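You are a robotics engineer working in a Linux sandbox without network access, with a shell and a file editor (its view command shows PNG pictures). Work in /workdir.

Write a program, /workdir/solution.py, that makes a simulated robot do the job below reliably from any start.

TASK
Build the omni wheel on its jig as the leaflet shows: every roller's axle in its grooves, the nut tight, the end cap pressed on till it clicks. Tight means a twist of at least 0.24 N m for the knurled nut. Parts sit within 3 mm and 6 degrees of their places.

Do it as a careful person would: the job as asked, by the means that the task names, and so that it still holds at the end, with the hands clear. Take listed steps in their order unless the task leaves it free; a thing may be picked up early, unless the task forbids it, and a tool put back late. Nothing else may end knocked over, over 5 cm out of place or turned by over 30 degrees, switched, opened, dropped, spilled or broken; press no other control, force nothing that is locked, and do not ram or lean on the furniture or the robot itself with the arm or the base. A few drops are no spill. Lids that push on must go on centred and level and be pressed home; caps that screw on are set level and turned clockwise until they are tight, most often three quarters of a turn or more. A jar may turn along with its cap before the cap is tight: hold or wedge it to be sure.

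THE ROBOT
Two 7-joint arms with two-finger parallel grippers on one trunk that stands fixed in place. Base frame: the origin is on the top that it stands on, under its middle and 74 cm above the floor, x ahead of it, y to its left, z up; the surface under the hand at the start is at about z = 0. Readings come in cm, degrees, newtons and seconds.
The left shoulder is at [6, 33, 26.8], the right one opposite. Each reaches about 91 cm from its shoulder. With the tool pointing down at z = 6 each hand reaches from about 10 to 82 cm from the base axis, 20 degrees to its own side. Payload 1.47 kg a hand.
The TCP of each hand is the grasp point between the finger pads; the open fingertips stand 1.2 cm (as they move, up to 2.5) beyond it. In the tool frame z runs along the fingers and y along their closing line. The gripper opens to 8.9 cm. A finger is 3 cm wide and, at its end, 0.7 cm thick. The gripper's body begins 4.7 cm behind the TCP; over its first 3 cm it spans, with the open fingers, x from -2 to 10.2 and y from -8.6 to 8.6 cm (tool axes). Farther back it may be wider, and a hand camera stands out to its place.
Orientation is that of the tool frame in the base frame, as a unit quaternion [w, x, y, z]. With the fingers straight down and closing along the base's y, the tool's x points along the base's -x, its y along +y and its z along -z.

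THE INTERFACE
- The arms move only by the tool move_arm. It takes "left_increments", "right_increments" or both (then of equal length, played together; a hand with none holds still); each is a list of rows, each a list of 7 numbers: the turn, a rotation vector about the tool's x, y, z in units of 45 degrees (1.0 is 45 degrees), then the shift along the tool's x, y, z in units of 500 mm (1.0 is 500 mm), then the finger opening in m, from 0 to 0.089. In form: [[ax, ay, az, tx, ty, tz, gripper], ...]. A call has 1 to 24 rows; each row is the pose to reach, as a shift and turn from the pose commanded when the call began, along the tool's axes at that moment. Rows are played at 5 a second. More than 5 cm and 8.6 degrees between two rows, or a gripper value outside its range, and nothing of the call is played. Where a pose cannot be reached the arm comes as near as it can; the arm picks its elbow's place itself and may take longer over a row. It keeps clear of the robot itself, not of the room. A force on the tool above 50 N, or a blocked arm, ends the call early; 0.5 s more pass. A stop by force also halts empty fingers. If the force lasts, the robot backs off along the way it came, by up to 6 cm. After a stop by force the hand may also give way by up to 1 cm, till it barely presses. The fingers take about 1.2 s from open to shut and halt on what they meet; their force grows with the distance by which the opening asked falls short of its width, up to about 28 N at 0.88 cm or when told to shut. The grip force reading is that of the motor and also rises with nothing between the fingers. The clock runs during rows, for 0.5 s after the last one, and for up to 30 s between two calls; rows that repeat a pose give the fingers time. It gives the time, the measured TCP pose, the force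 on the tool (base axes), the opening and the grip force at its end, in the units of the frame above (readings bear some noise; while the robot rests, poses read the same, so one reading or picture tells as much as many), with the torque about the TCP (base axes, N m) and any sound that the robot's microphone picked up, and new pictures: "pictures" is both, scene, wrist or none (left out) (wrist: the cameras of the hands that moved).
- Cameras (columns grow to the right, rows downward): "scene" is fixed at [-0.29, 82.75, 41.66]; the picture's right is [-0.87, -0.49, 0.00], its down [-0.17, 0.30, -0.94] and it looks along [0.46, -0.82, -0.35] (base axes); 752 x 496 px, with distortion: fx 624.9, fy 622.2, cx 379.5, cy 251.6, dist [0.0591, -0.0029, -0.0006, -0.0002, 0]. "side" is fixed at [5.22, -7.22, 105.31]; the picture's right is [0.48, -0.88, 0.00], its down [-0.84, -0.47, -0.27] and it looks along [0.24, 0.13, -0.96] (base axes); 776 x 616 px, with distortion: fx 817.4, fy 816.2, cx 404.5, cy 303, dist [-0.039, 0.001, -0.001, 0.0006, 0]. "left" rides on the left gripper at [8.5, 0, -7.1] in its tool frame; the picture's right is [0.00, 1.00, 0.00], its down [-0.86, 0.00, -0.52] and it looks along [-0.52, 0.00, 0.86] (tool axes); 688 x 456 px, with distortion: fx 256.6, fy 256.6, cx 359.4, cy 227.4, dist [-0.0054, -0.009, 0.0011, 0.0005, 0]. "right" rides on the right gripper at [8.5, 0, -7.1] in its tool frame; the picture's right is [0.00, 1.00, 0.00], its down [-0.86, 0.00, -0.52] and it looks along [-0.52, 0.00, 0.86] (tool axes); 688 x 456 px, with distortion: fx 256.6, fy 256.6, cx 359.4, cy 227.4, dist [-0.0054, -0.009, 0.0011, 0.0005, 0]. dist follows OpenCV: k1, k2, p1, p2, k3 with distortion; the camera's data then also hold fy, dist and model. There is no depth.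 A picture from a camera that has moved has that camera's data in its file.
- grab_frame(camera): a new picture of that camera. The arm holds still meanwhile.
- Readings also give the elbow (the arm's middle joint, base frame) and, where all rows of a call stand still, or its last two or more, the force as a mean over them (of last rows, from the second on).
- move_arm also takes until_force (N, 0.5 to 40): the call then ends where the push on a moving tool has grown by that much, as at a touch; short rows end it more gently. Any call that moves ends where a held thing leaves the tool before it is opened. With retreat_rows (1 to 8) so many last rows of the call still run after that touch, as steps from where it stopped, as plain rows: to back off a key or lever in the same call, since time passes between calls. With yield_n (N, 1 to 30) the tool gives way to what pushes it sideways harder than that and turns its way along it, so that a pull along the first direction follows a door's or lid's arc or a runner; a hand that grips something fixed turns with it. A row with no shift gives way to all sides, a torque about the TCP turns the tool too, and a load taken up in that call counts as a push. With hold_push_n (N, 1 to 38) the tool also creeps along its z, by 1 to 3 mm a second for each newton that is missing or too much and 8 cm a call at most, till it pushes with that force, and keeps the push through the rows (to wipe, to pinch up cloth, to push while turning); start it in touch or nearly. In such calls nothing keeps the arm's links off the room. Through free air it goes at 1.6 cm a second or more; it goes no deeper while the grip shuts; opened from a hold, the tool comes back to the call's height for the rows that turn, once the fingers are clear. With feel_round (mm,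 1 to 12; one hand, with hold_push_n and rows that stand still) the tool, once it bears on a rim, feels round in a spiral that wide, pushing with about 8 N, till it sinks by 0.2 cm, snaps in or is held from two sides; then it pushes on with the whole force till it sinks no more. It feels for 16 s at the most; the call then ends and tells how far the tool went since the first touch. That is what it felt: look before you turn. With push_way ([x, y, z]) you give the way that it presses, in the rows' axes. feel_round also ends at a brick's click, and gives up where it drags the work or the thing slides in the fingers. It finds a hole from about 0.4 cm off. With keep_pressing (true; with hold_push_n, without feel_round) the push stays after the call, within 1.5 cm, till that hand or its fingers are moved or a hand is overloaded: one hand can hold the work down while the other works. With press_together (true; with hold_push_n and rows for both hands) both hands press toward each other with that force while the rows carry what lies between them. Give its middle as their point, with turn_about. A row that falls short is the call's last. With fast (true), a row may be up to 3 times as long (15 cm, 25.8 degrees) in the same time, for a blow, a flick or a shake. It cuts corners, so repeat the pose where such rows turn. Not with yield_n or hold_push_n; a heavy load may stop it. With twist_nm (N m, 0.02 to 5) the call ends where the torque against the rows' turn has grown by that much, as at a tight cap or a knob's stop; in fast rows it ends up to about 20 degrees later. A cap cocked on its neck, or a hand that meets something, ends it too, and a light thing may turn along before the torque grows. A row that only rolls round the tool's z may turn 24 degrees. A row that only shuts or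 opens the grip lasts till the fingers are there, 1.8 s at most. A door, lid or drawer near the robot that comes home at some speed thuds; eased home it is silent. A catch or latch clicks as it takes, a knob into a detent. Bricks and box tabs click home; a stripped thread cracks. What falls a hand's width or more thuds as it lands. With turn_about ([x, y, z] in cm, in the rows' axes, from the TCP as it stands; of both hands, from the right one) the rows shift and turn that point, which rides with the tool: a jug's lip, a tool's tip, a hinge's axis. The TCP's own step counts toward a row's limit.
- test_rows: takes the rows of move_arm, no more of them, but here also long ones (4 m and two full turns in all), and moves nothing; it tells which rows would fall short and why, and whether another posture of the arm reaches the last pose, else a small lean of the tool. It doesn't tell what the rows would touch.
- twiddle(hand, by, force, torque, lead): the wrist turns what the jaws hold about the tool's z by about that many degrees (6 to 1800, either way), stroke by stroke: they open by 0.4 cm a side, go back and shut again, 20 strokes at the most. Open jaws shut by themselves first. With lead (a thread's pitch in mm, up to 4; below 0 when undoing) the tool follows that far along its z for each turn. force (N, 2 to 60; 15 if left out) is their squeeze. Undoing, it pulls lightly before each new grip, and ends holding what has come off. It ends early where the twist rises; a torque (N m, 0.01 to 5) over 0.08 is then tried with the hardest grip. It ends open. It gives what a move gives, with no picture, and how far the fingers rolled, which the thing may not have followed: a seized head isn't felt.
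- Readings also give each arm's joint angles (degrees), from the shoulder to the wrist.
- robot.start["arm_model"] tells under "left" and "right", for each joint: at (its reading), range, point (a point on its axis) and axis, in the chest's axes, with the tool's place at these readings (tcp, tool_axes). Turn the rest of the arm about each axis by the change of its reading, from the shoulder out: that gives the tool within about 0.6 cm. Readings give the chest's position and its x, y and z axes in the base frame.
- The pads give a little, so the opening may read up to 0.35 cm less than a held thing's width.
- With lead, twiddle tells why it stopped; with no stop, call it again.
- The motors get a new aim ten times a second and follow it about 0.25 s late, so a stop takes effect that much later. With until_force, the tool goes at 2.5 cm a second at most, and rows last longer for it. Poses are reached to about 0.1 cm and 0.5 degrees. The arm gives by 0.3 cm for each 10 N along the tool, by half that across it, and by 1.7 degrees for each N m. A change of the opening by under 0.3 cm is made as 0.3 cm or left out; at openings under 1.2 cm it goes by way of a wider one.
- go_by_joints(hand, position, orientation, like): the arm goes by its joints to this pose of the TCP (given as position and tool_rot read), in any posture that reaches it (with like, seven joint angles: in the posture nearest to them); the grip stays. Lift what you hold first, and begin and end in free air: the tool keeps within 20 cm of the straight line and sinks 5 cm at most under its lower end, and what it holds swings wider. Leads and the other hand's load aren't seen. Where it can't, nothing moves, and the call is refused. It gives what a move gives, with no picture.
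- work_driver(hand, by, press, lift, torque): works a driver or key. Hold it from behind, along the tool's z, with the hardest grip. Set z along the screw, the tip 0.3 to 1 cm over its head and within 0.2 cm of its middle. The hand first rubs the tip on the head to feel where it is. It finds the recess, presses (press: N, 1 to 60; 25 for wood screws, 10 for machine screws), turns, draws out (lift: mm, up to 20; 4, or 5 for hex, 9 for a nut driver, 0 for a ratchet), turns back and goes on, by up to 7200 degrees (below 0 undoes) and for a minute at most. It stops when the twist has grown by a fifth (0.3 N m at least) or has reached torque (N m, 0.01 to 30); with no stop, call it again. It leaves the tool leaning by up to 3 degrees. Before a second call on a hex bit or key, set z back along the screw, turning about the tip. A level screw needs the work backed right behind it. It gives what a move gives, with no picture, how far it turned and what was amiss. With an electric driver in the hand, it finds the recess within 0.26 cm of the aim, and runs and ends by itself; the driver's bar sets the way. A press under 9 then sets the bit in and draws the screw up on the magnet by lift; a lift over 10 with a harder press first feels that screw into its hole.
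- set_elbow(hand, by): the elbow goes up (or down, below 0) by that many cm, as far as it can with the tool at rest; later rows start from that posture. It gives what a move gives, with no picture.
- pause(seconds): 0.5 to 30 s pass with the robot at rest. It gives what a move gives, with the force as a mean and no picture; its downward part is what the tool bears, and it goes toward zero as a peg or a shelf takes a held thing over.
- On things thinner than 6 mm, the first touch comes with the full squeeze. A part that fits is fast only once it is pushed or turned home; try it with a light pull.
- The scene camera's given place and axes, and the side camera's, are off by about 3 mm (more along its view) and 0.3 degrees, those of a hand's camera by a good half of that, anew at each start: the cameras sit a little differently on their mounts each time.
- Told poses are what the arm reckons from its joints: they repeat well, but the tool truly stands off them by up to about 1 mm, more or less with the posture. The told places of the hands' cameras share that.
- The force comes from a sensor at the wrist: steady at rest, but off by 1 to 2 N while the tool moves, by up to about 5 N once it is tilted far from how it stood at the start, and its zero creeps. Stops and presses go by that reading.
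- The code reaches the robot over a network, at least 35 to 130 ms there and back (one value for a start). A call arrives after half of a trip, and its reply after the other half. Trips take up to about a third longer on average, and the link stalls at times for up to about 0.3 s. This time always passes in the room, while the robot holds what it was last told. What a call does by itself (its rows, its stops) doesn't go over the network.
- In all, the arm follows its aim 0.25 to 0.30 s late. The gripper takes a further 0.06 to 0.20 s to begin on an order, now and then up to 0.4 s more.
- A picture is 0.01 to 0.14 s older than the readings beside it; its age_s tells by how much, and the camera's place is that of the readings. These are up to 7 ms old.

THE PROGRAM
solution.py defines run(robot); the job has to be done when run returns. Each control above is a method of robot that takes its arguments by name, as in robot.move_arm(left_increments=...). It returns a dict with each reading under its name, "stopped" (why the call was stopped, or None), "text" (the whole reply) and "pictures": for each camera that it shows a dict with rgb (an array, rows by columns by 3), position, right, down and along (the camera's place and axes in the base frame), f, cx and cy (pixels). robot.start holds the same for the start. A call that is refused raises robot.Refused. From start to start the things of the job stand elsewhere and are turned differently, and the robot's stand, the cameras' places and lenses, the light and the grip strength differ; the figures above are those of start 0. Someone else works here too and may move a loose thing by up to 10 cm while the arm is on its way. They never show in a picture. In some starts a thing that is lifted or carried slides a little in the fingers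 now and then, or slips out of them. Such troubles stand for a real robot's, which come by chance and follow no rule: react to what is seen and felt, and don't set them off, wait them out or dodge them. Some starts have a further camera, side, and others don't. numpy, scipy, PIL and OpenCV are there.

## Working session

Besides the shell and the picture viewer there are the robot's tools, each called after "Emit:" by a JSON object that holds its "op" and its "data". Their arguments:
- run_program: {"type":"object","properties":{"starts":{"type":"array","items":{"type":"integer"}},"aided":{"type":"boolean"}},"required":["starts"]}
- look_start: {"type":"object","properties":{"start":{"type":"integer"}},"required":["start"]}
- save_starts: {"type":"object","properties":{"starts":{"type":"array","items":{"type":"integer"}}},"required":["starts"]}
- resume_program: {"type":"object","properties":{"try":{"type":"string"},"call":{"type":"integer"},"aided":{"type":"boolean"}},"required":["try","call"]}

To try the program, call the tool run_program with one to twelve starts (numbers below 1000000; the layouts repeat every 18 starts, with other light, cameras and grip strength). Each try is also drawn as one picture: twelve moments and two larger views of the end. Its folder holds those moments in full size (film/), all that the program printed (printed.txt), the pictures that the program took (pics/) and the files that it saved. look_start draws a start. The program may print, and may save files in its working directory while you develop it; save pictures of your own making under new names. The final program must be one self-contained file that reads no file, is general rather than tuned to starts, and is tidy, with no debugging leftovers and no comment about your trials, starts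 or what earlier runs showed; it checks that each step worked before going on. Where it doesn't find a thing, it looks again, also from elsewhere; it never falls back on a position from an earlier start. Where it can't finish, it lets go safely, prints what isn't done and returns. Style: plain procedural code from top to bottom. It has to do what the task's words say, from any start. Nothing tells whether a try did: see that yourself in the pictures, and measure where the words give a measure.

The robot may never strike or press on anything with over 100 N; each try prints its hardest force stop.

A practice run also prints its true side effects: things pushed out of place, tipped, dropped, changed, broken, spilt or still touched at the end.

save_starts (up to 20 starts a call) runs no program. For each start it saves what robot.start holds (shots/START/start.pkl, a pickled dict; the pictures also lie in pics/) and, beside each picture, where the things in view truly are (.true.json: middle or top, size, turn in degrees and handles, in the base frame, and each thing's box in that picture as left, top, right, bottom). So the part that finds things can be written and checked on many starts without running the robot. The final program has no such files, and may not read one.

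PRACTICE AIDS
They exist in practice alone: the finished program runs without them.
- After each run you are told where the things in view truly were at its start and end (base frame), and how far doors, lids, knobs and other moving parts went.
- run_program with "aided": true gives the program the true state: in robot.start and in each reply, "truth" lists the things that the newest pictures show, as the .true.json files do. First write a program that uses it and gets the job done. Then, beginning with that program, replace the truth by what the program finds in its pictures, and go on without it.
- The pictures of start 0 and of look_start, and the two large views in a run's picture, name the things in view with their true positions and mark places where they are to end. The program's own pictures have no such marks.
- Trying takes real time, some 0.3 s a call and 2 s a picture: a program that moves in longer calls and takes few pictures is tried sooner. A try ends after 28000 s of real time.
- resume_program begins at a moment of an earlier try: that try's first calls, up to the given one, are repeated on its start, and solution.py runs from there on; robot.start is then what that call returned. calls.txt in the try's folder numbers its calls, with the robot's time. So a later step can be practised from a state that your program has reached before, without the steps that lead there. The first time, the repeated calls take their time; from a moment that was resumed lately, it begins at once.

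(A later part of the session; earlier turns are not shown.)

```bash
cd /workdir && cat src/d_camera.py src/e_fit.py src/f_survey.py
```

```text
# ---------------------------------------------------------------- pictures

def told_camera(picture):
    T = pose(picture["position"])
    T[:3, :3] = Rotation.from_matrix(np.array([picture["right"], picture["down"], picture["along"]]).T).as_matrix()
    return T


def load_cameras(start):
    for hand in HANDS:
        MOUNT[hand] = inv(tool(hand)) @ told_camera(start["pictures"][hand])
        NOW[hand]["told mount"] = MOUNT[hand]


def gradients(image):
    return [cv2.Sobel(image, -1, dx, 1 - dx, ksize=3, scale=1 / 8) for dx in (1, 0)]


def edge_field(image, floor):
    """Direction of the edges as a vector at twice their angle: of length 1 at clear edges, 0 on even ground."""
    gx, gy = gradients(image)
    xx, yy, xy = [(a * b).sum(2) for a, b in ((gx, gx), (gy, gy), (gx, gy))]
    return np.dstack([xx - yy, 2 * xy]) / (xx + yy + (floor * (image.mean(2) + 0.15)) ** 2)[..., None]


def between(values, low, high, soft):
    return np.clip(np.minimum(values - low, high - values) / soft + 0.5, 0, 1)


def colour_maps(hand, image):
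    """How well each pixel fits each colour, judged against the table as this hand's camera first saw it."""
    level = np.log(image + 0.03)
    red, blue, light = level[..., 0] - level[..., 1], level[..., 2] - level[..., 1], level.mean(2)
    if "table" not in NOW[hand]:
        counts, bins = np.histogram(red[:len(red) // 2], 100, (-0.5, 0.5))
        table = abs(red - bins[counts.argmax()] - 0.005) < 0.03
        NOW[hand]["table"] = [np.median(channel[table]) for channel in (red, blue, light)]
    red, blue = red - NOW[hand]["table"][0], blue - NOW[hand]["table"][1]
    table = between(red, -0.1, 0.065, 0.04) * between(blue, -0.12, 0.12, 0.05)
    light = light - (np.median(light[table > 0.9]) if table.mean() > 0.05 else NOW[hand]["table"][2])
    neutral = between(red, 0.065, 0.24, 0.04) * between(blue, -0.06, 0.3, 0.05)
    return {"table": table, "grey": neutral * between(light, -0.55, 9, 0.2), "dark": neutral * between(light, -9, -0.42, 0.2),
            "wood": between(red, 0.21, 0.5, 0.05) * between(blue, -0.5, -0.04, 0.05), "blue": between(blue, 0.38, 9, 0.2),
            "orange": between(red, 0.48, 1.1, 0.1) * between(blue, -9, -0.22, 0.1),
            "red": between(red, 0.55, 9, 0.2) * between(blue, -0.22, 0.3, 0.1)}


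def make_view(hand, picture):
    T = tool(hand)
    T[:3, :3] = told_camera(picture)[:3, :3] @ NOW[hand]["told mount"][:3, :3].T
    image = cv2.GaussianBlur(picture["rgb"].astype(np.float32) / 255, (0, 0), 0.7)
    return {"hand": hand, "tool": T, "opening": width(hand), "lens": picture, "image": image,
            "gradients": gradients(image), "colours": colour_maps(hand, image)}


def look(hand):
    return make_view(hand, NOW["robot"].grab_frame(camera=hand)["pictures"][hand])


def camera(view):
    return view["tool"] @ MOUNT[view["hand"]]


def project(view, points):
    lens = view["lens"]
    x, y, z = np.moveaxis(put(inv(camera(view)), points), -1, 0)
    x, y = [np.clip(c / np.maximum(z, 1e-3), -1.7, 1.7) for c in (x, y)]
    k1, k2, p1, p2, k3 = lens["dist"]
    r2 = np.minimum(x * x + y * y, 3.2)
    scale = 1 + r2 * (k1 + r2 * (k2 + r2 * k3))
    return np.stack([lens["f"] * (x * scale + 2 * p1 * x * y + p2 * (r2 + 2 * x * x)) + lens["cx"],
                     lens["fy"] * (y * scale + 2 * p2 * x * y + p1 * (r2 + 2 * y * y)) + lens["cy"]], -1)


def sample(image, pixels):
    pixels = pixels.astype(np.float32)
    return cv2.remap(image, pixels if pixels.ndim == 3 else pixels[None], None, cv2.INTER_LINEAR).reshape(
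        *pixels.shape[:-1], *image.shape[2:])


def in_sight(view, points):
    """Whether points lie in the picture and not behind the gripper."""
    pixels = project(view, points)
    seen = np.all((pixels > 4) & (pixels < np.array(view["image"].shape[1::-1]) - 5), -1)
    low, high = gripper_boxes(view["opening"])
    enter, leave = crossing(put(inv(view["tool"]), points[seen])[:, None], MOUNT[view["hand"]][:3, 3],
                            low[:-3] - [0.1, 0, 0], high[:-3] + [0.1, 0, 0.1])
    seen[seen] = ~(leave > enter).any(1)
    return seen


# ---------------------------------------------------------------- fitting shapes to pictures

COLOUR = {"jig": "grey", "hub": "grey", "inner spider": "blue", "middle spider": "grey", "outer spider": "orange",
          "roller": "dark", "washer": "grey", "nut": "dark", "cap": "red", "tray": "wood", "rest": "wood"}


def visible(thing, view, points, others):
    eye, seen = camera(view)[:3, 3], in_sight(view, points)
    for blocker in {id(t): t for t in [thing, *others]}.values():
        if rod_distance(blocker["pose"][:3, 3], thing["pose"][:3, 3], eye) < 14:
            seen[seen] = ~hides(blocker["kind"], blocker["pose"], points[seen], eye)
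    return seen


def visible_edges(thing, view, others):
    """Pairs of close points along the edges that the view shows of a thing, in the thing's own frame."""
    points, along = outline(thing["kind"], thing["pose"], camera(view)[:3, 3])
    seen = visible(thing, view, points, others)
    return put(inv(thing["pose"]), np.stack([points, points + 0.2 * along])[:, seen])


def edges_in_picture(view, T, pairs):
    """Pixels, normals and weights of edge points."""
    pixels, ahead = project(view, put(T, pairs))
    length = norm(ahead - pixels, axis=1) + 1e-6
    return pixels, (ahead - pixels)[:, ::-1] * [-1, 1] / length[:, None], np.minimum(length / 3, 1)


def nearest_edges(view, colour, pixels, normals, span):
    """How far along its normal each pixel is from a like edge of the picture, and whether there is one."""
    offsets = np.linspace(-span, span, int(5 * span) + 3)
    spots = pixels[:, None] + offsets[:, None] * normals[:, None]
    gx, gy = [sample(g, spots) for g in view["gradients"]]
    nx, ny = normals.T[:, :, None, None]
    across, along = norm(gx * nx + gy * ny, axis=2), norm(gy * nx - gx * ny, axis=2)
    contrast = across / (sample(view["image"], spots).mean(2) + 0.15)
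    side = np.maximum(*[sample(view["colours"][colour], spots + s * normals[:, None]) for s in (-2, 2)])
    merit = np.sqrt(contrast) * (side + 0.3) * np.exp(-offsets ** 2 / (0.7 * span ** 2))
    merit *= (contrast > 0.025) & (along < 0.5 * across)
    merit = merit[:, 1:-1] * (across[:, 1:-1] > across[:, :-2]) * (across[:, 1:-1] >= across[:, 2:])
    rows, k = np.arange(len(pixels)), merit.argmax(1) + 1
    wide = max(1, round(0.8 / (offsets[1] - offsets[0])))
    a, b, c = [across[rows, np.clip(k + d, 0, len(offsets) - 1)] for d in (-wide, 0, wide)]
    shift = np.clip(0.5 * (a - c) / np.minimum(a - 2 * b + c, -1e-9), -0.6, 0.6)
    return offsets[k] + shift * wide * (offsets[1] - offsets[0]), merit.max(1) > 0


def pixel_rates(view, points, centre, axes):
    """How the pixels of points move for each of the six steps of nudged() about a centre."""
    rate = np.stack([project(view, points + d) - project(view, points - d) for d in 0.01 * np.eye(3)], -1) / 0.02
    return np.concatenate([rate @ axes, np.radians(np.cross((points - centre)[:, None], rate)) @ axes], -1)


def fit(groups, views, slack, others=(), axes=np.eye(3), error=0.3, calibrate=False):
    """Fits groups of things, each moving as one, to the views. slack: how far they may be off in the six steps
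    of nudged(); error: how far their edges may be off. With calibrate, the camera's mount is fitted as well."""
    hand, things = views[0]["hand"], [(6 * i, thing, thing["pose"]) for i, group in enumerate(groups) for thing in group]
    slack = np.r_[np.tile(slack, len(groups)), np.array([0.3, 0.3, 0.3, 0.4, 0.4, 0.4]) * calibrate] + 1e-5
    steps, mount, others = np.zeros(len(slack)), MOUNT[hand], [*others, *(thing for _, thing, _ in things)]
    for stage, share in enumerate([1, 1, 0.7, 0.5, 0.3, 0.2, 0, 0]):
        if stage in (0, 4):
            sights = [(i, thing, view, visible_edges(thing, view, others)) for i, thing, _ in things for view in views]
        H, g = np.diag(slack ** -2), -steps / slack ** 2
        for i, thing, view, pairs in sights:
            if pairs.shape[1] < 8:
                continue
            eye, T, points = camera(view), thing["pose"], put(thing["pose"], pairs[0])
            span = max(1.6, share * error * view["lens"]["f"] / norm(T[:3, 3] - eye[:3, 3]))
            pixels, normals, weight = edges_in_picture(view, T, pairs)
            miss, found = nearest_edges(view, COLOUR[thing["kind"]], pixels, normals, span)
            J = np.zeros((len(miss), len(steps)))
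            J[:, i:i + 6] = np.einsum("nk,nkj->nj", normals, pixel_rates(view, points, T[:3, 3], axes))
            if calibrate:
                J[:, -6:] = -np.einsum("nk,nkj->nj", normals, pixel_rates(view, points, eye[:3, 3], eye[:3, :3]))
            weight = weight * found / (1 + (miss / (span / 3)) ** 2) / math.sqrt(1 + weight.sum() / 10) / 0.35 ** 2
            H, g = H + J.T @ (J * weight[:, None]), g + J.T @ (miss * weight)
        steps += np.linalg.solve(H, g)
        for i, thing, start in things:
            thing["pose"] = nudged(start, steps[i:i + 6], axes)
        MOUNT[hand] = nudged(mount, steps[-6:], mount[:3, :3])


def agreement(thing, views, others=()):
    """From 0 to 1: how far the views show the thing's edges and its colour where its pose puts them."""
    colour, sums = COLOUR[thing["kind"]], np.zeros(4)
    for view in views:
        pairs, points = visible_edges(thing, view, others), skin(thing)
        points = points[::1 + len(points) // 500]
        points = points[visible(thing, view, points + 0.012 * (camera(view)[:3, 3] - points), others)]
        if pairs.shape[1] and len(points):
            pixels, normals, weight = edges_in_picture(view, thing["pose"], pairs)
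            miss, found = nearest_edges(view, colour, pixels, normals, 2)
            tint = sample(view["colours"][colour], project(view, points)).mean()
            sums += [weight @ (found * between(miss, -1.1, 1.1, 0.6)), weight.sum(), tint * weight.sum(), 1]
    return sums[0] / (sums[1] + 3) * min(1, sums[2] / (sums[1] + 1e-6) / 0.5)


# ---------------------------------------------------------------- finding things on the table

PIXEL = 0.2
BARREL = np.array([(s * z, s * barrel(z)) for s in (1, -1) for z in np.linspace(-2.33, 2.33, 9)])
# Faces seen from above (height, outlines), the turn after which they repeat, and the height of the thing's origin.
FACES = {
    "jig": ([(0.81, [oblong(5.37, 5.37)])], 90, 0),
    "hub": ([(0.58, [circle(2.3)]), (5.89, [circle(1.2)]), (9.06, [circle(0.5)])], 5, 0),
    "inner spider": ([(1.65, [star(0), oblong(1.14, 1.14)])], 90, 0),
    "middle spider": ([(2.92, [star(45), oblong(1.14, 1.14)])], 90, 0),
    "outer spider": ([(0.88, [star(45), oblong(1.14, 1.14)])], 90, 0),
    "roller": ([(1.7, [BARREL])], 180, 1.7),
    "washer": ([(1.4, [circle(1.9), circle(0.6)])], 5, 1.0),
    "nut": ([(1.1, [circle(1.72)])], 5, 0),
    "cap": ([(0.9, [circle(1.1)])], 5, 0),
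    "tray": ([(1.5, [oblong(9.2, 3.2)])], 180, 0),
}


def plan_view(views, colour, height, low, high):
    """The views laid onto a level plane: a map of one colour, and the edge field."""
    xs, ys = [np.arange(a, b, PIXEL) for a, b in zip(low, high)]
    grid = np.dstack([*np.meshgrid(xs, ys), np.full((len(ys), len(xs)), height)])
    maps, total = np.zeros(grid.shape, np.float32), 1e-3
    for view in views:
        coarse, eye = cv2.resize(grid, None, fx=0.25, fy=0.25), camera(view)[:3, 3]
        weight = cv2.erode(in_sight(view, coarse).astype(np.float32), np.ones((3, 3)))
        weight *= (20 * (eye[2] - height)) ** 2 / norm(coarse - eye, axis=2) ** 4
        weight, pixels = cv2.resize(weight, grid.shape[1::-1])[..., None], project(view, grid)
        maps += weight * np.dstack([sample(view["colours"][colour], pixels), edge_field(sample(view["image"], pixels), 0.06)])
        total = total + weight
    return maps / total


def template(loops, yaw):
    """Weights that score a plan view for a face: its colour inside and not around it, and its edges."""
    half = int(max(norm(loop, axis=1).max() for loop in loops) / PIXEL) + 5
    loops = [np.round((loop @ pose(yaw=yaw)[:2, :2].T / PIXEL + half + 0.375) * 4).astype(np.int32) for loop in loops]
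    mask = cv2.resize(cv2.fillPoly(np.zeros((8 * half + 4,) * 2, np.float32), loops, 1), (2 * half + 1,) * 2,
                      interpolation=cv2.INTER_AREA)
    ring = cv2.dilate(mask, np.ones((7, 7))) - mask
    field = edge_field(np.dstack([cv2.GaussianBlur(mask, (0, 0), 0.8) / 10] * 3), 0.1)
    return np.dstack([mask / mask.sum() - 0.5 * ring / ring.sum(), field / norm(field, axis=2).sum()])


def candidates(kind, views, low, high, count, level=0):
    """The likeliest poses of a kind of thing within a rectangle of the table."""
    faces, period, origin = FACES[kind]
    low, high, yaws = np.subtract(low, 9), np.add(high, 9), np.arange(0, period, 10 if kind == "roller" else 5)
    scores = []
    for height, loops in faces:
        maps = plan_view(views, COLOUR[kind], height + level, low, high)
        scores.append([sum(cv2.filter2D(maps[..., c], -1, weights[..., c]) for c in range(3))
                       for weights in [template(loops, yaw) for yaw in yaws]])
    scores = (np.mean(scores, 0) + np.min(scores, 0))[:, 45:-45, 45:-45] / 2
    best, found = scores.max(0), []
    while len(found) < count and best.max() > 0.25:
        row, column = np.unravel_index(best.argmax(), best.shape)
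        place = [*(low + 9 + PIXEL * np.array([column, row])), origin + level]
        found.append({"kind": kind, "pose": pose(place, yaws[scores[:, row, column].argmax()]), "score": best.max()})
        cv2.circle(best, (int(column), int(row)), int((5 if kind == "tray" else 2) / PIXEL), 0, -1)
    return found


def refine(thing, views, error=0.4):
    """Fits a thing that lies loose and tells how well the views agree with it."""
    others = [t for t in THINGS if t is not thing]
    views = sorted(views, key=lambda view: norm((camera(view) - thing["pose"])[:3, 3])
                   + 99 * (not in_sight(view, thing["pose"][None, :3, 3])[0]))[:3]
    if thing["kind"] == "roller":
        fit([[thing]], views, [0.5, 0.5, 0.5, 0, 12, 10], others, pose(yaw=yaw_of(thing["pose"]))[:3, :3], error)
        return agreement(thing, views, others)
    trials = [{**thing, "pose": nudged(thing["pose"], [0, 0, 0, 0, 0, turn])}
              for turn in {"hub": range(-45, 45, 15), "nut": (0, 15)}.get(thing["kind"], [0])]
    for trial in trials:
        fit([[trial]], views, [0.5, 0.5, 0, 0, 0, 8], others, error=error)
        trial["merit"] = agreement(trial, views, others)
    best = max(trials, key=lambda t: t["merit"])
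    thing["pose"] = best["pose"]
    return best["merit"]


# ---------------------------------------------------------------- survey

WANTED = {"jig": 1, "tray": 2, "inner spider": 1, "middle spider": 1, "outer spider": 1, "roller": 8,
          "washer": 1, "nut": 1, "cap": 1, "hub": 1}
TABLE = (-3, -58), (56, 52)
SURE = 0.38  # agreement from which a thing counts as seen


def known(kind):
    return [thing for thing in THINGS if thing["kind"] == kind]


def built(kind=None):
    return [thing for thing in THINGS if thing.get("built") and kind in (None, thing["kind"])]


def loose(kind=None):
    return [thing for thing in THINGS if not thing.get("built") and thing["kind"] in ([kind] if kind else GRIPS)]


def apart(a, b):
    return norm(a["pose"][:2, 3] - b["pose"][:2, 3])


def survey_views(x, yaw, near=None):
    """Looks down on the table from a row of places: all six, or the three nearest to a given y."""
    stations = list(zip(["left"] * 3 + ["right"] * 3, (5, 21, 37, -5, -20, -35)))
    if near is not None:
        stations = [s for s in stations if s in sorted(stations, key=lambda s: abs(s[1] - near))[:3]]
    return [look(hand) for hand, y in stations if travel(hand, pose([x, y, 29], yaw, 26) @ DOWN)]


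def measure_room(views):
    """Finds where the table ends at the wall on the right and at the leaflet's foot."""
    table = plan_view(views, "table", 0, (15, -85), (70, 45))[..., 0]
    rows = np.flatnonzero(table[:, :int(25 / PIXEL)].mean(1) > 0.5)
    strip = cv2.blur(table, (1, int(42 / PIXEL)), borderType=cv2.BORDER_REPLICATE)[int(65 / PIXEL):int(105 / PIXEL)]
    column = np.argmax(strip.min(0) < 0.1)
    row = strip[:, min(column + 3, strip.shape[1] - 1)].argmin()
    ROOM.update(wall=-85 + PIXEL * rows[0], leaflet=pose([15 + PIXEL * column - 0.4, -20 + PIXEL * row, 0]))


def detect(kind, views, low, high, count, level=0):
    """Adds up to so many things of a kind that the views show in a rectangle of the table and that aren't known."""
    found = []
    for thing in candidates(kind, views, low, high, count + len(known(kind)) + 2, level):
        if len(found) < count and room_distance(thing["pose"][:3, 3]) > 0 and all(apart(thing, t) > 1.5 for t in known(kind)):
            merit = refine(thing, views)
            log("detect", kind, describe(thing), "score %.2f merit %.2f" % (thing["score"], merit))  # dbg
            if merit > SURE and all(apart(thing, t) > 1.5 for t in known(kind)):
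                found.append(thing)
                THINGS.append(thing)
    return found


def add_rest(washer, views):
    """The wooden rest under the washer shows by its two ends."""
    yaws = range(0, 180, 5)
    ends = np.array([put(pose(washer["pose"][:3, 3], yaw), oblong(2.25, 0.55) @ np.eye(2, 3)) for yaw in yaws])
    wood = sum(sample(view["colours"]["wood"], project(view, ends)) * in_sight(view, ends) for view in views).sum(1)
    THINGS.append({"kind": "rest", "pose": pose(washer["pose"][:3, 3] * [1, 1, 0], yaws[wood.argmax()])})


def calibrate(hand, survey):
    """Finds the true mount of a hand's camera from looks at the jig from all round; gives the jig's pose by it."""
    jig, near = known("jig")[0], []
    for yaw in (0, -90, 180, 90) if hand == "left" else (0, 90, 180, -90):
        T = pose(jig["pose"][:3, 3], yaw) @ pose([3, 0, 14]) @ DOWN
        if travel(hand, T) and not move(hand, T):
            near.append(look(hand))
    views, marks = near + [view for view in survey if view["hand"] == hand], [dict(jig)]
    for thing in [dict(t) for t in THINGS if "spider" in t["kind"]]:
        fit([[thing]], near, [0.3, 0.3, 0, 0, 0, 2], error=0.5)
        if agreement(thing, near) > 0.3:
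            marks.append(thing)
    for error in (0.5, 0.15):
        fit([[t] for t in marks], views, [0.3, 0.3, 0, 0, 0, 2], known("roller"), error=error, calibrate=True)
    log("calibrate", hand, len(near), step_between(NOW[hand]["told mount"], MOUNT[hand], MOUNT[hand][:3, :3]).round(3),  # dbg
        [(describe(t), round(agreement(t, near), 2)) for t in marks])  # dbg
    return marks[0]["pose"]


def survey():
    """Finds the room, the jig and the parts, and brings both hands and their cameras into one frame."""
    ROOM.update(wall=-53.0, leaflet=pose([43, 0, 0]))
    views = survey_views(31, 0)
    measure_room(views)
    for kind, count in WANTED.items():
        THINGS.extend(candidates(kind, views, *TABLE, count) if kind == "jig" or "spider" in kind else [])
    jigs = [calibrate(hand, views) for hand in HANDS]
    for hand, jig in zip(HANDS, jigs):
        NOW[hand]["offset"] = (np.mean(jigs, 0) - jig)[:3, 3]
    for view in views:
        view["tool"] = nudged(view["tool"], NOW[view["hand"]]["offset"])
    THINGS[:] = [{"kind": "jig", "pose": nudged(jigs[0], step_between(*jigs) / 2), "built": True}]
    for kind, count in list(WANTED.items())[1:]:
        detect(kind, views, *TABLE, count)
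    for washer in known("washer"):
        add_rest(washer, views)


def search(kind, near=None):
    """Looks for the missing things of a kind, first around a place, then all over the table from several sides."""
    for x, yaw, place in [(31, 0, near)] * (near is not None) + [(31, 0, None), (22, 0, None), (20, 180, None)]:
        views = survey_views(x, yaw, None if place is None else place[1])
        draw("search", [], views)  # dbg
        area = TABLE if place is None else (place[:2] - 16, place[:2] + 16)
        if views and detect(kind, views, *area, WANTED[kind] - len(known(kind))):
            return True
    return False
```

```bash
cd /workdir && cat src/g_pick.py
```

```text
# ---------------------------------------------------------------- picking up

# Width between the fingers, height of the grip on the part, how far the fingertips go beyond it, and turns.
GRIPS = {
    "hub": (2.17, 4.3, 1.5, range(0, 360, 90)),
    "inner spider": (4.84, 1.27, 0.75, range(0, 360, 90)),
    "middle spider": (4.84, 2.54, 1.0, range(45, 360, 90)),
    "outer spider": (4.84, 0.5, 0.3, range(45, 360, 90)),
    "roller": (2.75, 0, 0.65, (0, 180)),
    "washer": (3.8, 0.2, 0.5, range(0, 360, 15)),
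    "nut": (3.46, 0.7, 0.45, range(15, 360, 30)),
    "cap": (2.2, 0.7, 0.35, range(0, 360, 15)),
}
AXLE = 6.0    # a roller that is hemmed in can be taken by the ends of its axle
HOVER = 5.5
REGRIP = 40   # cost of having to put a part down and take it anew


def obstacles(place, things):
    """Points on the room and on things around a place, thinned out with their distance."""
    grid = place * [1, 1, 0] + np.mgrid[-15:15:0.6, -15:15:0.6, 0.3:20:0.6].reshape(3, -1).T
    points = np.vstack([grid[abs(room_distance(grid) + 0.1) < 0.4]] + [skin(thing) for thing in things])
    points = points[norm(points[:, :2] - place[:2], axis=1) < np.minimum(16, 6.5 + 1.6 * points[:, 2])]
    cell = np.where(norm(points - place, axis=1) < 5.5, 0.2, 0.5)[:, None]
    return points[np.unique((points // cell + 512) @ [1 << 20, 1 << 10, 1], return_index=True)[1]]


def gripper_gap(T, opening, points):
    """The least gap between the points and the gripper on its way along its own axis to T."""
    low, high = gripper_boxes(opening)
    x, y, z = put(inv(T), points).T.astype(np.float32)
    near = (x > -6) & (x < 11.5) & (abs(y) < 9.5) & (z < np.where((abs(x) < 3) & (abs(y) < opening / 2 + 3), 4, -1))
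    x, y, z = x[near, None], y[near, None], z[near, None]
    outside = np.array([np.maximum(x - high[:, 0], low[:, 0] - x), np.maximum(y - high[:, 1], low[:, 1] - y), z - high[:, 2]])
    return (norm(np.maximum(outside, 0), axis=0) + np.minimum(outside.max(0), 0)).min(initial=2)


def grip_choices(kind):
    """Grips on a kind of part, the plainest first: cost, width, turn, leans, and the place of the part on the pads."""
    closed, _, beyond, yaws = GRIPS[kind]
    leaning = [(pitch, shift) for pitch in (-15, 15, -30, 30, -45, 45) for shift in (0, math.copysign(0.9, pitch))]
    choices = [(closed, yaw, pitch, 0, shift, beyond) for yaw in yaws for pitch, shift in [(0, 0)] + leaning]
    if "spider" in kind:  # leaning fingers reach the floors of the notches with one corner
        choices = [(closed, yaw, 0, 0, 0, beyond) for yaw in yaws] + [
            (3.98, yaw, 28 * side, 0, 1.2 * side, 0.27) for yaw in yaws for side in (1, -1)]
    if kind == "roller":
        leaning += [(0, 0), (0, -0.8), (0, 0.8)]
        choices = [(closed, yaw, pitch, roll, shift, depth) for yaw in yaws for pitch, shift in leaning
                   for roll in (0, -12, 12, -24, 24, -36, 36) for depth in (beyond, 0.3)]
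        choices += [(AXLE, yaw, pitch, 0, shift, 0.6) for yaw in (90, -90) for pitch, shift in leaning]
    return sorted((REGRIP * (across != closed or pitch != 0) + 0.3 * abs(pitch) + 0.4 * abs(roll) + 15 * abs(shift)
                   + 20 * (depth < beyond), across, yaw, pitch, roll, shift, depth) for across, yaw, pitch, roll, shift, depth in choices)


def grasps(thing, things):
    """Ways to grip a thing clear of the others, the best first: cost, tool pose, width and opening on the way down."""
    kind, found = thing["kind"], []
    points = obstacles(thing["pose"][:3, 3], [t for t in things if t is not thing])
    for cost, closed, yaw, pitch, roll, shift, depth in grip_choices(kind):
        if len(found) > 11 and cost > sorted(way[0] for way in found)[11]:
            break
        T = thing["pose"] @ pose([0, 0, GRIPS[kind][1]], yaw, pitch, roll) @ DOWN @ pose([shift, 0, depth - fingertip(closed)])
        tips = put(T, np.c_[oblong(1.5, closed / 2 + 0.9), np.full(4, fingertip(closed))])
        short = max(0, 0.12 - tips[:, 2].min()) / -T[2, 2]
        if T[2, 2] > -0.65 or depth - short < {"washer": 0.05, "roller": 0.25}.get(kind, 0.15):
            continue
        T = backed(T, short)
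        for play in (1.6, 0.8):
            gap = gripper_gap(T, closed + play, points)
            gap = min(gap, gripper_gap(T, closed, points) + 0.1) if gap > 0.03 else gap
            if gap > 0.03:
                found.append((cost + 60 * short + 6 * (play < 1) + 150 * max(0, 0.6 - gap) ** 2, T, closed, closed + play))
            if gap > 0.5 or gap < -0.45:
                break
    return sorted(found, key=lambda way: way[0])


def backed(T, distance):
    return T @ pose([0, 0, -distance])


def plan_grasp(thing, handicap):
    """The best way to a thing, given a further cost for each hand: cost, hand, tool pose, width and opening."""
    best = (1000, None, None, None, None)
    if thing["kind"] == "roller":
        thing["pose"] = pose(thing["pose"][:3, 3], yaw_of(thing["pose"]), -math.degrees(math.asin(thing["pose"][2, 0])))
    for cost, T, closed, opening in grasps(thing, THINGS)[:30]:
        for hand in HANDS:
            total = cost + handicap[hand] + norm(T[:2, 3] - ARM[hand]["point"][0, :2]) / 8
            total += 25 * sum(h == hand and norm(step_between(T, tried)) < 3 for h, tried in thing.get("failed", []))
            if total < best[0]:
                total += postures(hand, [above(backed(T, HOVER)), backed(T, HOVER), T])[1].min(initial=1000)
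                best = min(best, (total, hand, T, closed, opening), key=lambda way: way[0])
    log("plan", thing["kind"], describe(thing), "cost %.0f" % best[0], best[1], best[1] and (step_between(thing["pose"], best[2] @ DOWN, thing["pose"][:3, :3])[:3].round(1), Rotation.from_matrix((inv(thing["pose"]) @ best[2] @ DOWN)[:3, :3]).as_euler("ZYX", degrees=True).round(), round(best[4], 2)))  # dbg
    return best


def clear_to_go(hand, T):
    """Whether the arm can go straight on to T with the gripper clear of everything."""
    q, ok = reach(hand, joints(hand)[None], T, 10)
    points = obstacles(T[:3, 3], THINGS)
    return ok[0] and posture_cost(hand, q)[0] < 100 and all(
        gripper_gap(nudged(T, share * step_between(T, tool(hand))), NOW[hand]["opening"], points) > 1 for share in (0, 0.3, 0.6))


def side_look(hand):
    """A second look from a little to one side."""
    for x, y in ((-5, 5), (-5, -5), (-7, 0), (0, 6), (0, -6)):
        aside = tool(hand) @ pose([x, y, -1.5])
        if clear_to_go(hand, aside) and not move(hand, aside):
            return [look(hand)]
    return []


def forget(thing):
    THINGS[:] = [t for t in THINGS if t is not thing]


def find_again(thing):
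    log("LOST", thing["kind"], describe(thing))  # dbg
    forget(thing)
    return search(thing["kind"], thing["pose"][:3, 3])


def holds(hand):
    return bool(NOW[hand]["thing"]) and abs(width(hand) - NOW[hand]["closed"] + 0.1) < 0.4


def let_go(hand):
    """Opens the fingers a little and draws the hand back."""
    grip(hand, min(8.9, max(width(hand), NOW[hand]["closed"]) + 0.6))
    NOW[hand]["thing"] = None
    move(hand, backed(tool(hand), 2), step=0.5)
    move(hand, raised(tool(hand), 4))


def pick(thing, plan):
    """Looks at a thing closely, grips it and lifts it. Tells whether the hand has it."""
    _, hand, T, closed, opening = plan
    before, failed = thing["pose"], thing.setdefault("failed", [])
    grasp = inv(before) @ T
    if not travel(hand, backed(T, HOVER), T) or move(hand, backed(T, HOVER), opening):
        failed.append((hand, T))
        return False
    views = side_look(hand) if thing["kind"] in ("roller", "hub") else []
    if views:
        move(hand, backed(T, HOVER))
    views.append(look(hand))
    was = describe(thing)  # dbg
    merit = refine(thing, views, 0.3)
    log("pick", was, "->", describe(thing), "merit %.2f" % merit, versus(thing))  # dbg
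    draw("pick", [thing], views)  # dbg
    if merit < SURE:
        find_again(thing)
        return False
    change = step_between(before, thing["pose"])
    if norm(change[:3]) > 0.6 or abs(change[5]) > 16:
        return False
    T = thing["pose"] @ grasp
    move(hand, backed(T, 2.5))
    if not move(hand, T, step=0.3, until_force=5) or norm(step_between(tool(hand), T)[:3]) < 0.3:
        settle(hand, T)
        grip(hand, max(1.25, closed - 1.1))
    log("gripped", forces(hand), NOW["reply"][hand + "_gripper_force"], step_between(T, tool(hand)))  # dbg
    NOW[hand].update(thing=thing, held=inv(grasp), closed=closed, origin=thing["pose"])
    if not holds(hand):
        failed.append((hand, T))
        let_go(hand)
        return False
    failed.clear()
    move(hand, backed(tool(hand), 3), step=1)
    if room_distance(skin(thing) * [1, 1, 0] + [0, 0, 9.7]).min() < 1 and thing["pose"][0, 3] < 20:
        move(hand, nudged(tool(hand), [4, 0, 1]), step=1)
    lift(hand)
    return True


def check_grip(hand, view):
    """Measures how the part sits in the fingers, where it may have slid, and tells how well the view agrees."""
    thing, axes = NOW[hand]["thing"], view["tool"][:3, :3]
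    slack = [0.2, 0.05, 0.2, 0.5, 0.7 if thing["kind"] == "roller" else 2, 1.5]
    sinks = np.arange(0, 3.3 if thing["kind"] == "hub" else 1.3, 0.4)
    starts = [[0, 0, z, 0, 0, 0] for z in sinks] + [[x, 0, z, 0, pitch, 0] for pitch in (0, -10, 10, -22, 22)
                                                    for x in (0, -0.6, 0.6) for z in [-0.4, *sinks]]
    best = {"merit": -1}
    for count, start in enumerate(starts):
        if count >= len(sinks) and best["merit"] > 0.5:
            break
        trial = {**thing, "pose": nudged(view["tool"] @ NOW[hand]["held"], start, axes)}
        fit([[trial]], [view], slack if count < len(sinks) else np.add(slack, [0, 0, 0, 0, 4, 0]), built(), axes, 0.25)
        trial["merit"] = agreement(trial, [view], built()) - 0.02 * (count > 0)
        best = max(best, trial, key=lambda t: t["merit"])
    thing["pose"], held = best["pose"], inv(view["tool"]) @ best["pose"]
    log("  grip", step_between(NOW[hand]["held"], held), "merit %.2f" % best["merit"], count, versus(thing))  # dbg
    if best["merit"] > SURE:
        NOW[hand]["held"] = held
    return best["merit"]


def best_turn(hand, thing, held, target, leans, height):
    """Of a held part's poses that look alike at the target, the one that suits the arm and leaves the gripper
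    most room when the part is a given height above it: cost, room and turn."""
    if thing["kind"] == "roller":
        roll = math.degrees(math.atan2(-held[2, 1], -held[2, 2]))
        turns = [(abs(lean - leans[0]) / 2, pose(roll=lean) @ pose(yaw=flip) @ pose(roll=roll))
                 for lean in leans for flip in (0, 180)]
    else:
        turns = [(0, pose(yaw=yaw)) for yaw in range(0, 360, 45 if thing["kind"] in ("washer", "nut", "cap") else 90)]
    options, points = [], obstacles(target[:3, 3], [t for t in THINGS if t is not thing])
    across = AXLE if thing["kind"] == "roller" and abs(held[1, 0]) > 0.7 else GRIPS[thing["kind"]][0]
    for cost, turn in turns:
        T = target @ turn @ inv(held)
        gap = gripper_gap(raised(T, height), across + 0.6, points)
        costs = postures(hand, [above(T), raised(T, 6), T])[1]
        options.append((cost + costs.min(initial=1000) + 100 * max(0, 0.5 - gap) ** 2, gap, turn))
    return min(options, key=lambda option: option[0])


def finished_wheel():
    return {"kind": "wheel", "pose": known("jig")[0]["pose"]}


def free_spots(hand):
    """Places on the table with room all round for the held part, best in reach of both hands."""
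    thing = NOW[hand]["thing"]
    spots = np.mgrid[14:54:1.0, -44:44:1.0, 8:9].reshape(3, -1).T
    points = np.vstack([skin(t)[::7, :2] for t in [*THINGS, finished_wheel()] if t is not thing])
    room = np.minimum(cKDTree(points).query(spots[:, :2])[0], room_distance(spots) - 4) - (6.2 if "spider" in thing["kind"] else 3.2)
    cost = 15 * np.maximum(0, 2 - room) ** 2 + 1000 * (room < 0.3) + norm(spots[:, :2] - [30, 0], axis=1) / 4
    cost += 3 * np.maximum(0, 14.5 - norm(spots[:, :2] - finished_wheel()["pose"][:2, 3], axis=1)) ** 2
    for side in HANDS:
        far = norm(spots[:, :2] - ARM[side]["point"][0, :2], axis=1)
        cost += ((far < 28) | (far > 62)) * (1000 if side == hand else REGRIP)
    found = []
    for spot in spots[np.argsort(cost)[:(cost < 1000).sum()]] * [1, 1, 0]:
        if len(found) < 5 and all(norm(spot - earlier) > 4 for earlier in found):
            found.append(spot)
    return [spot + [0, 0, 1.39 * (thing["kind"] == "roller")] for spot in found]


def set_down(hand):
    """Puts the held part down on a free spot of the table, or else back where it came from."""
    thing, state = NOW[hand]["thing"], NOW[hand]
    for place in [pose(spot, yaw) for spot in free_spots(hand) for yaw in (0, 90)] + [None]:
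        cost, _, turn = (0, 0, None) if place is None else best_turn(hand, thing, state["held"], place, [0], 0)
        target = state["origin"] if place is None else place @ turn
        log("  spot", target[:3, 3], "cost %.0f" % cost)  # dbg
        if cost < 60 and travel(hand, target @ inv(state["held"])):
            break
    else:
        target = pose(tool(hand)[:3, 3] * [1, 1, 0]) @ pose([0, 0, state["origin"][2, 3]])
    move(hand, raised(target @ inv(state["held"]), 4.5))
    if holds(hand):
        view = look(hand)
        check_grip(hand, view)
        draw("aside", [thing], [view])  # dbg
        if not move(hand, raised(target @ inv(state["held"]), 0.7), step=0.4, until_force=5):
            move(hand, raised(target @ inv(state["held"]), -0.5), step=0.08, until_force=3)
        log("  set down", step_between(target, tool(hand) @ state["held"]), forces(hand))  # dbg
    thing["pose"] = target
    let_go(hand)
```

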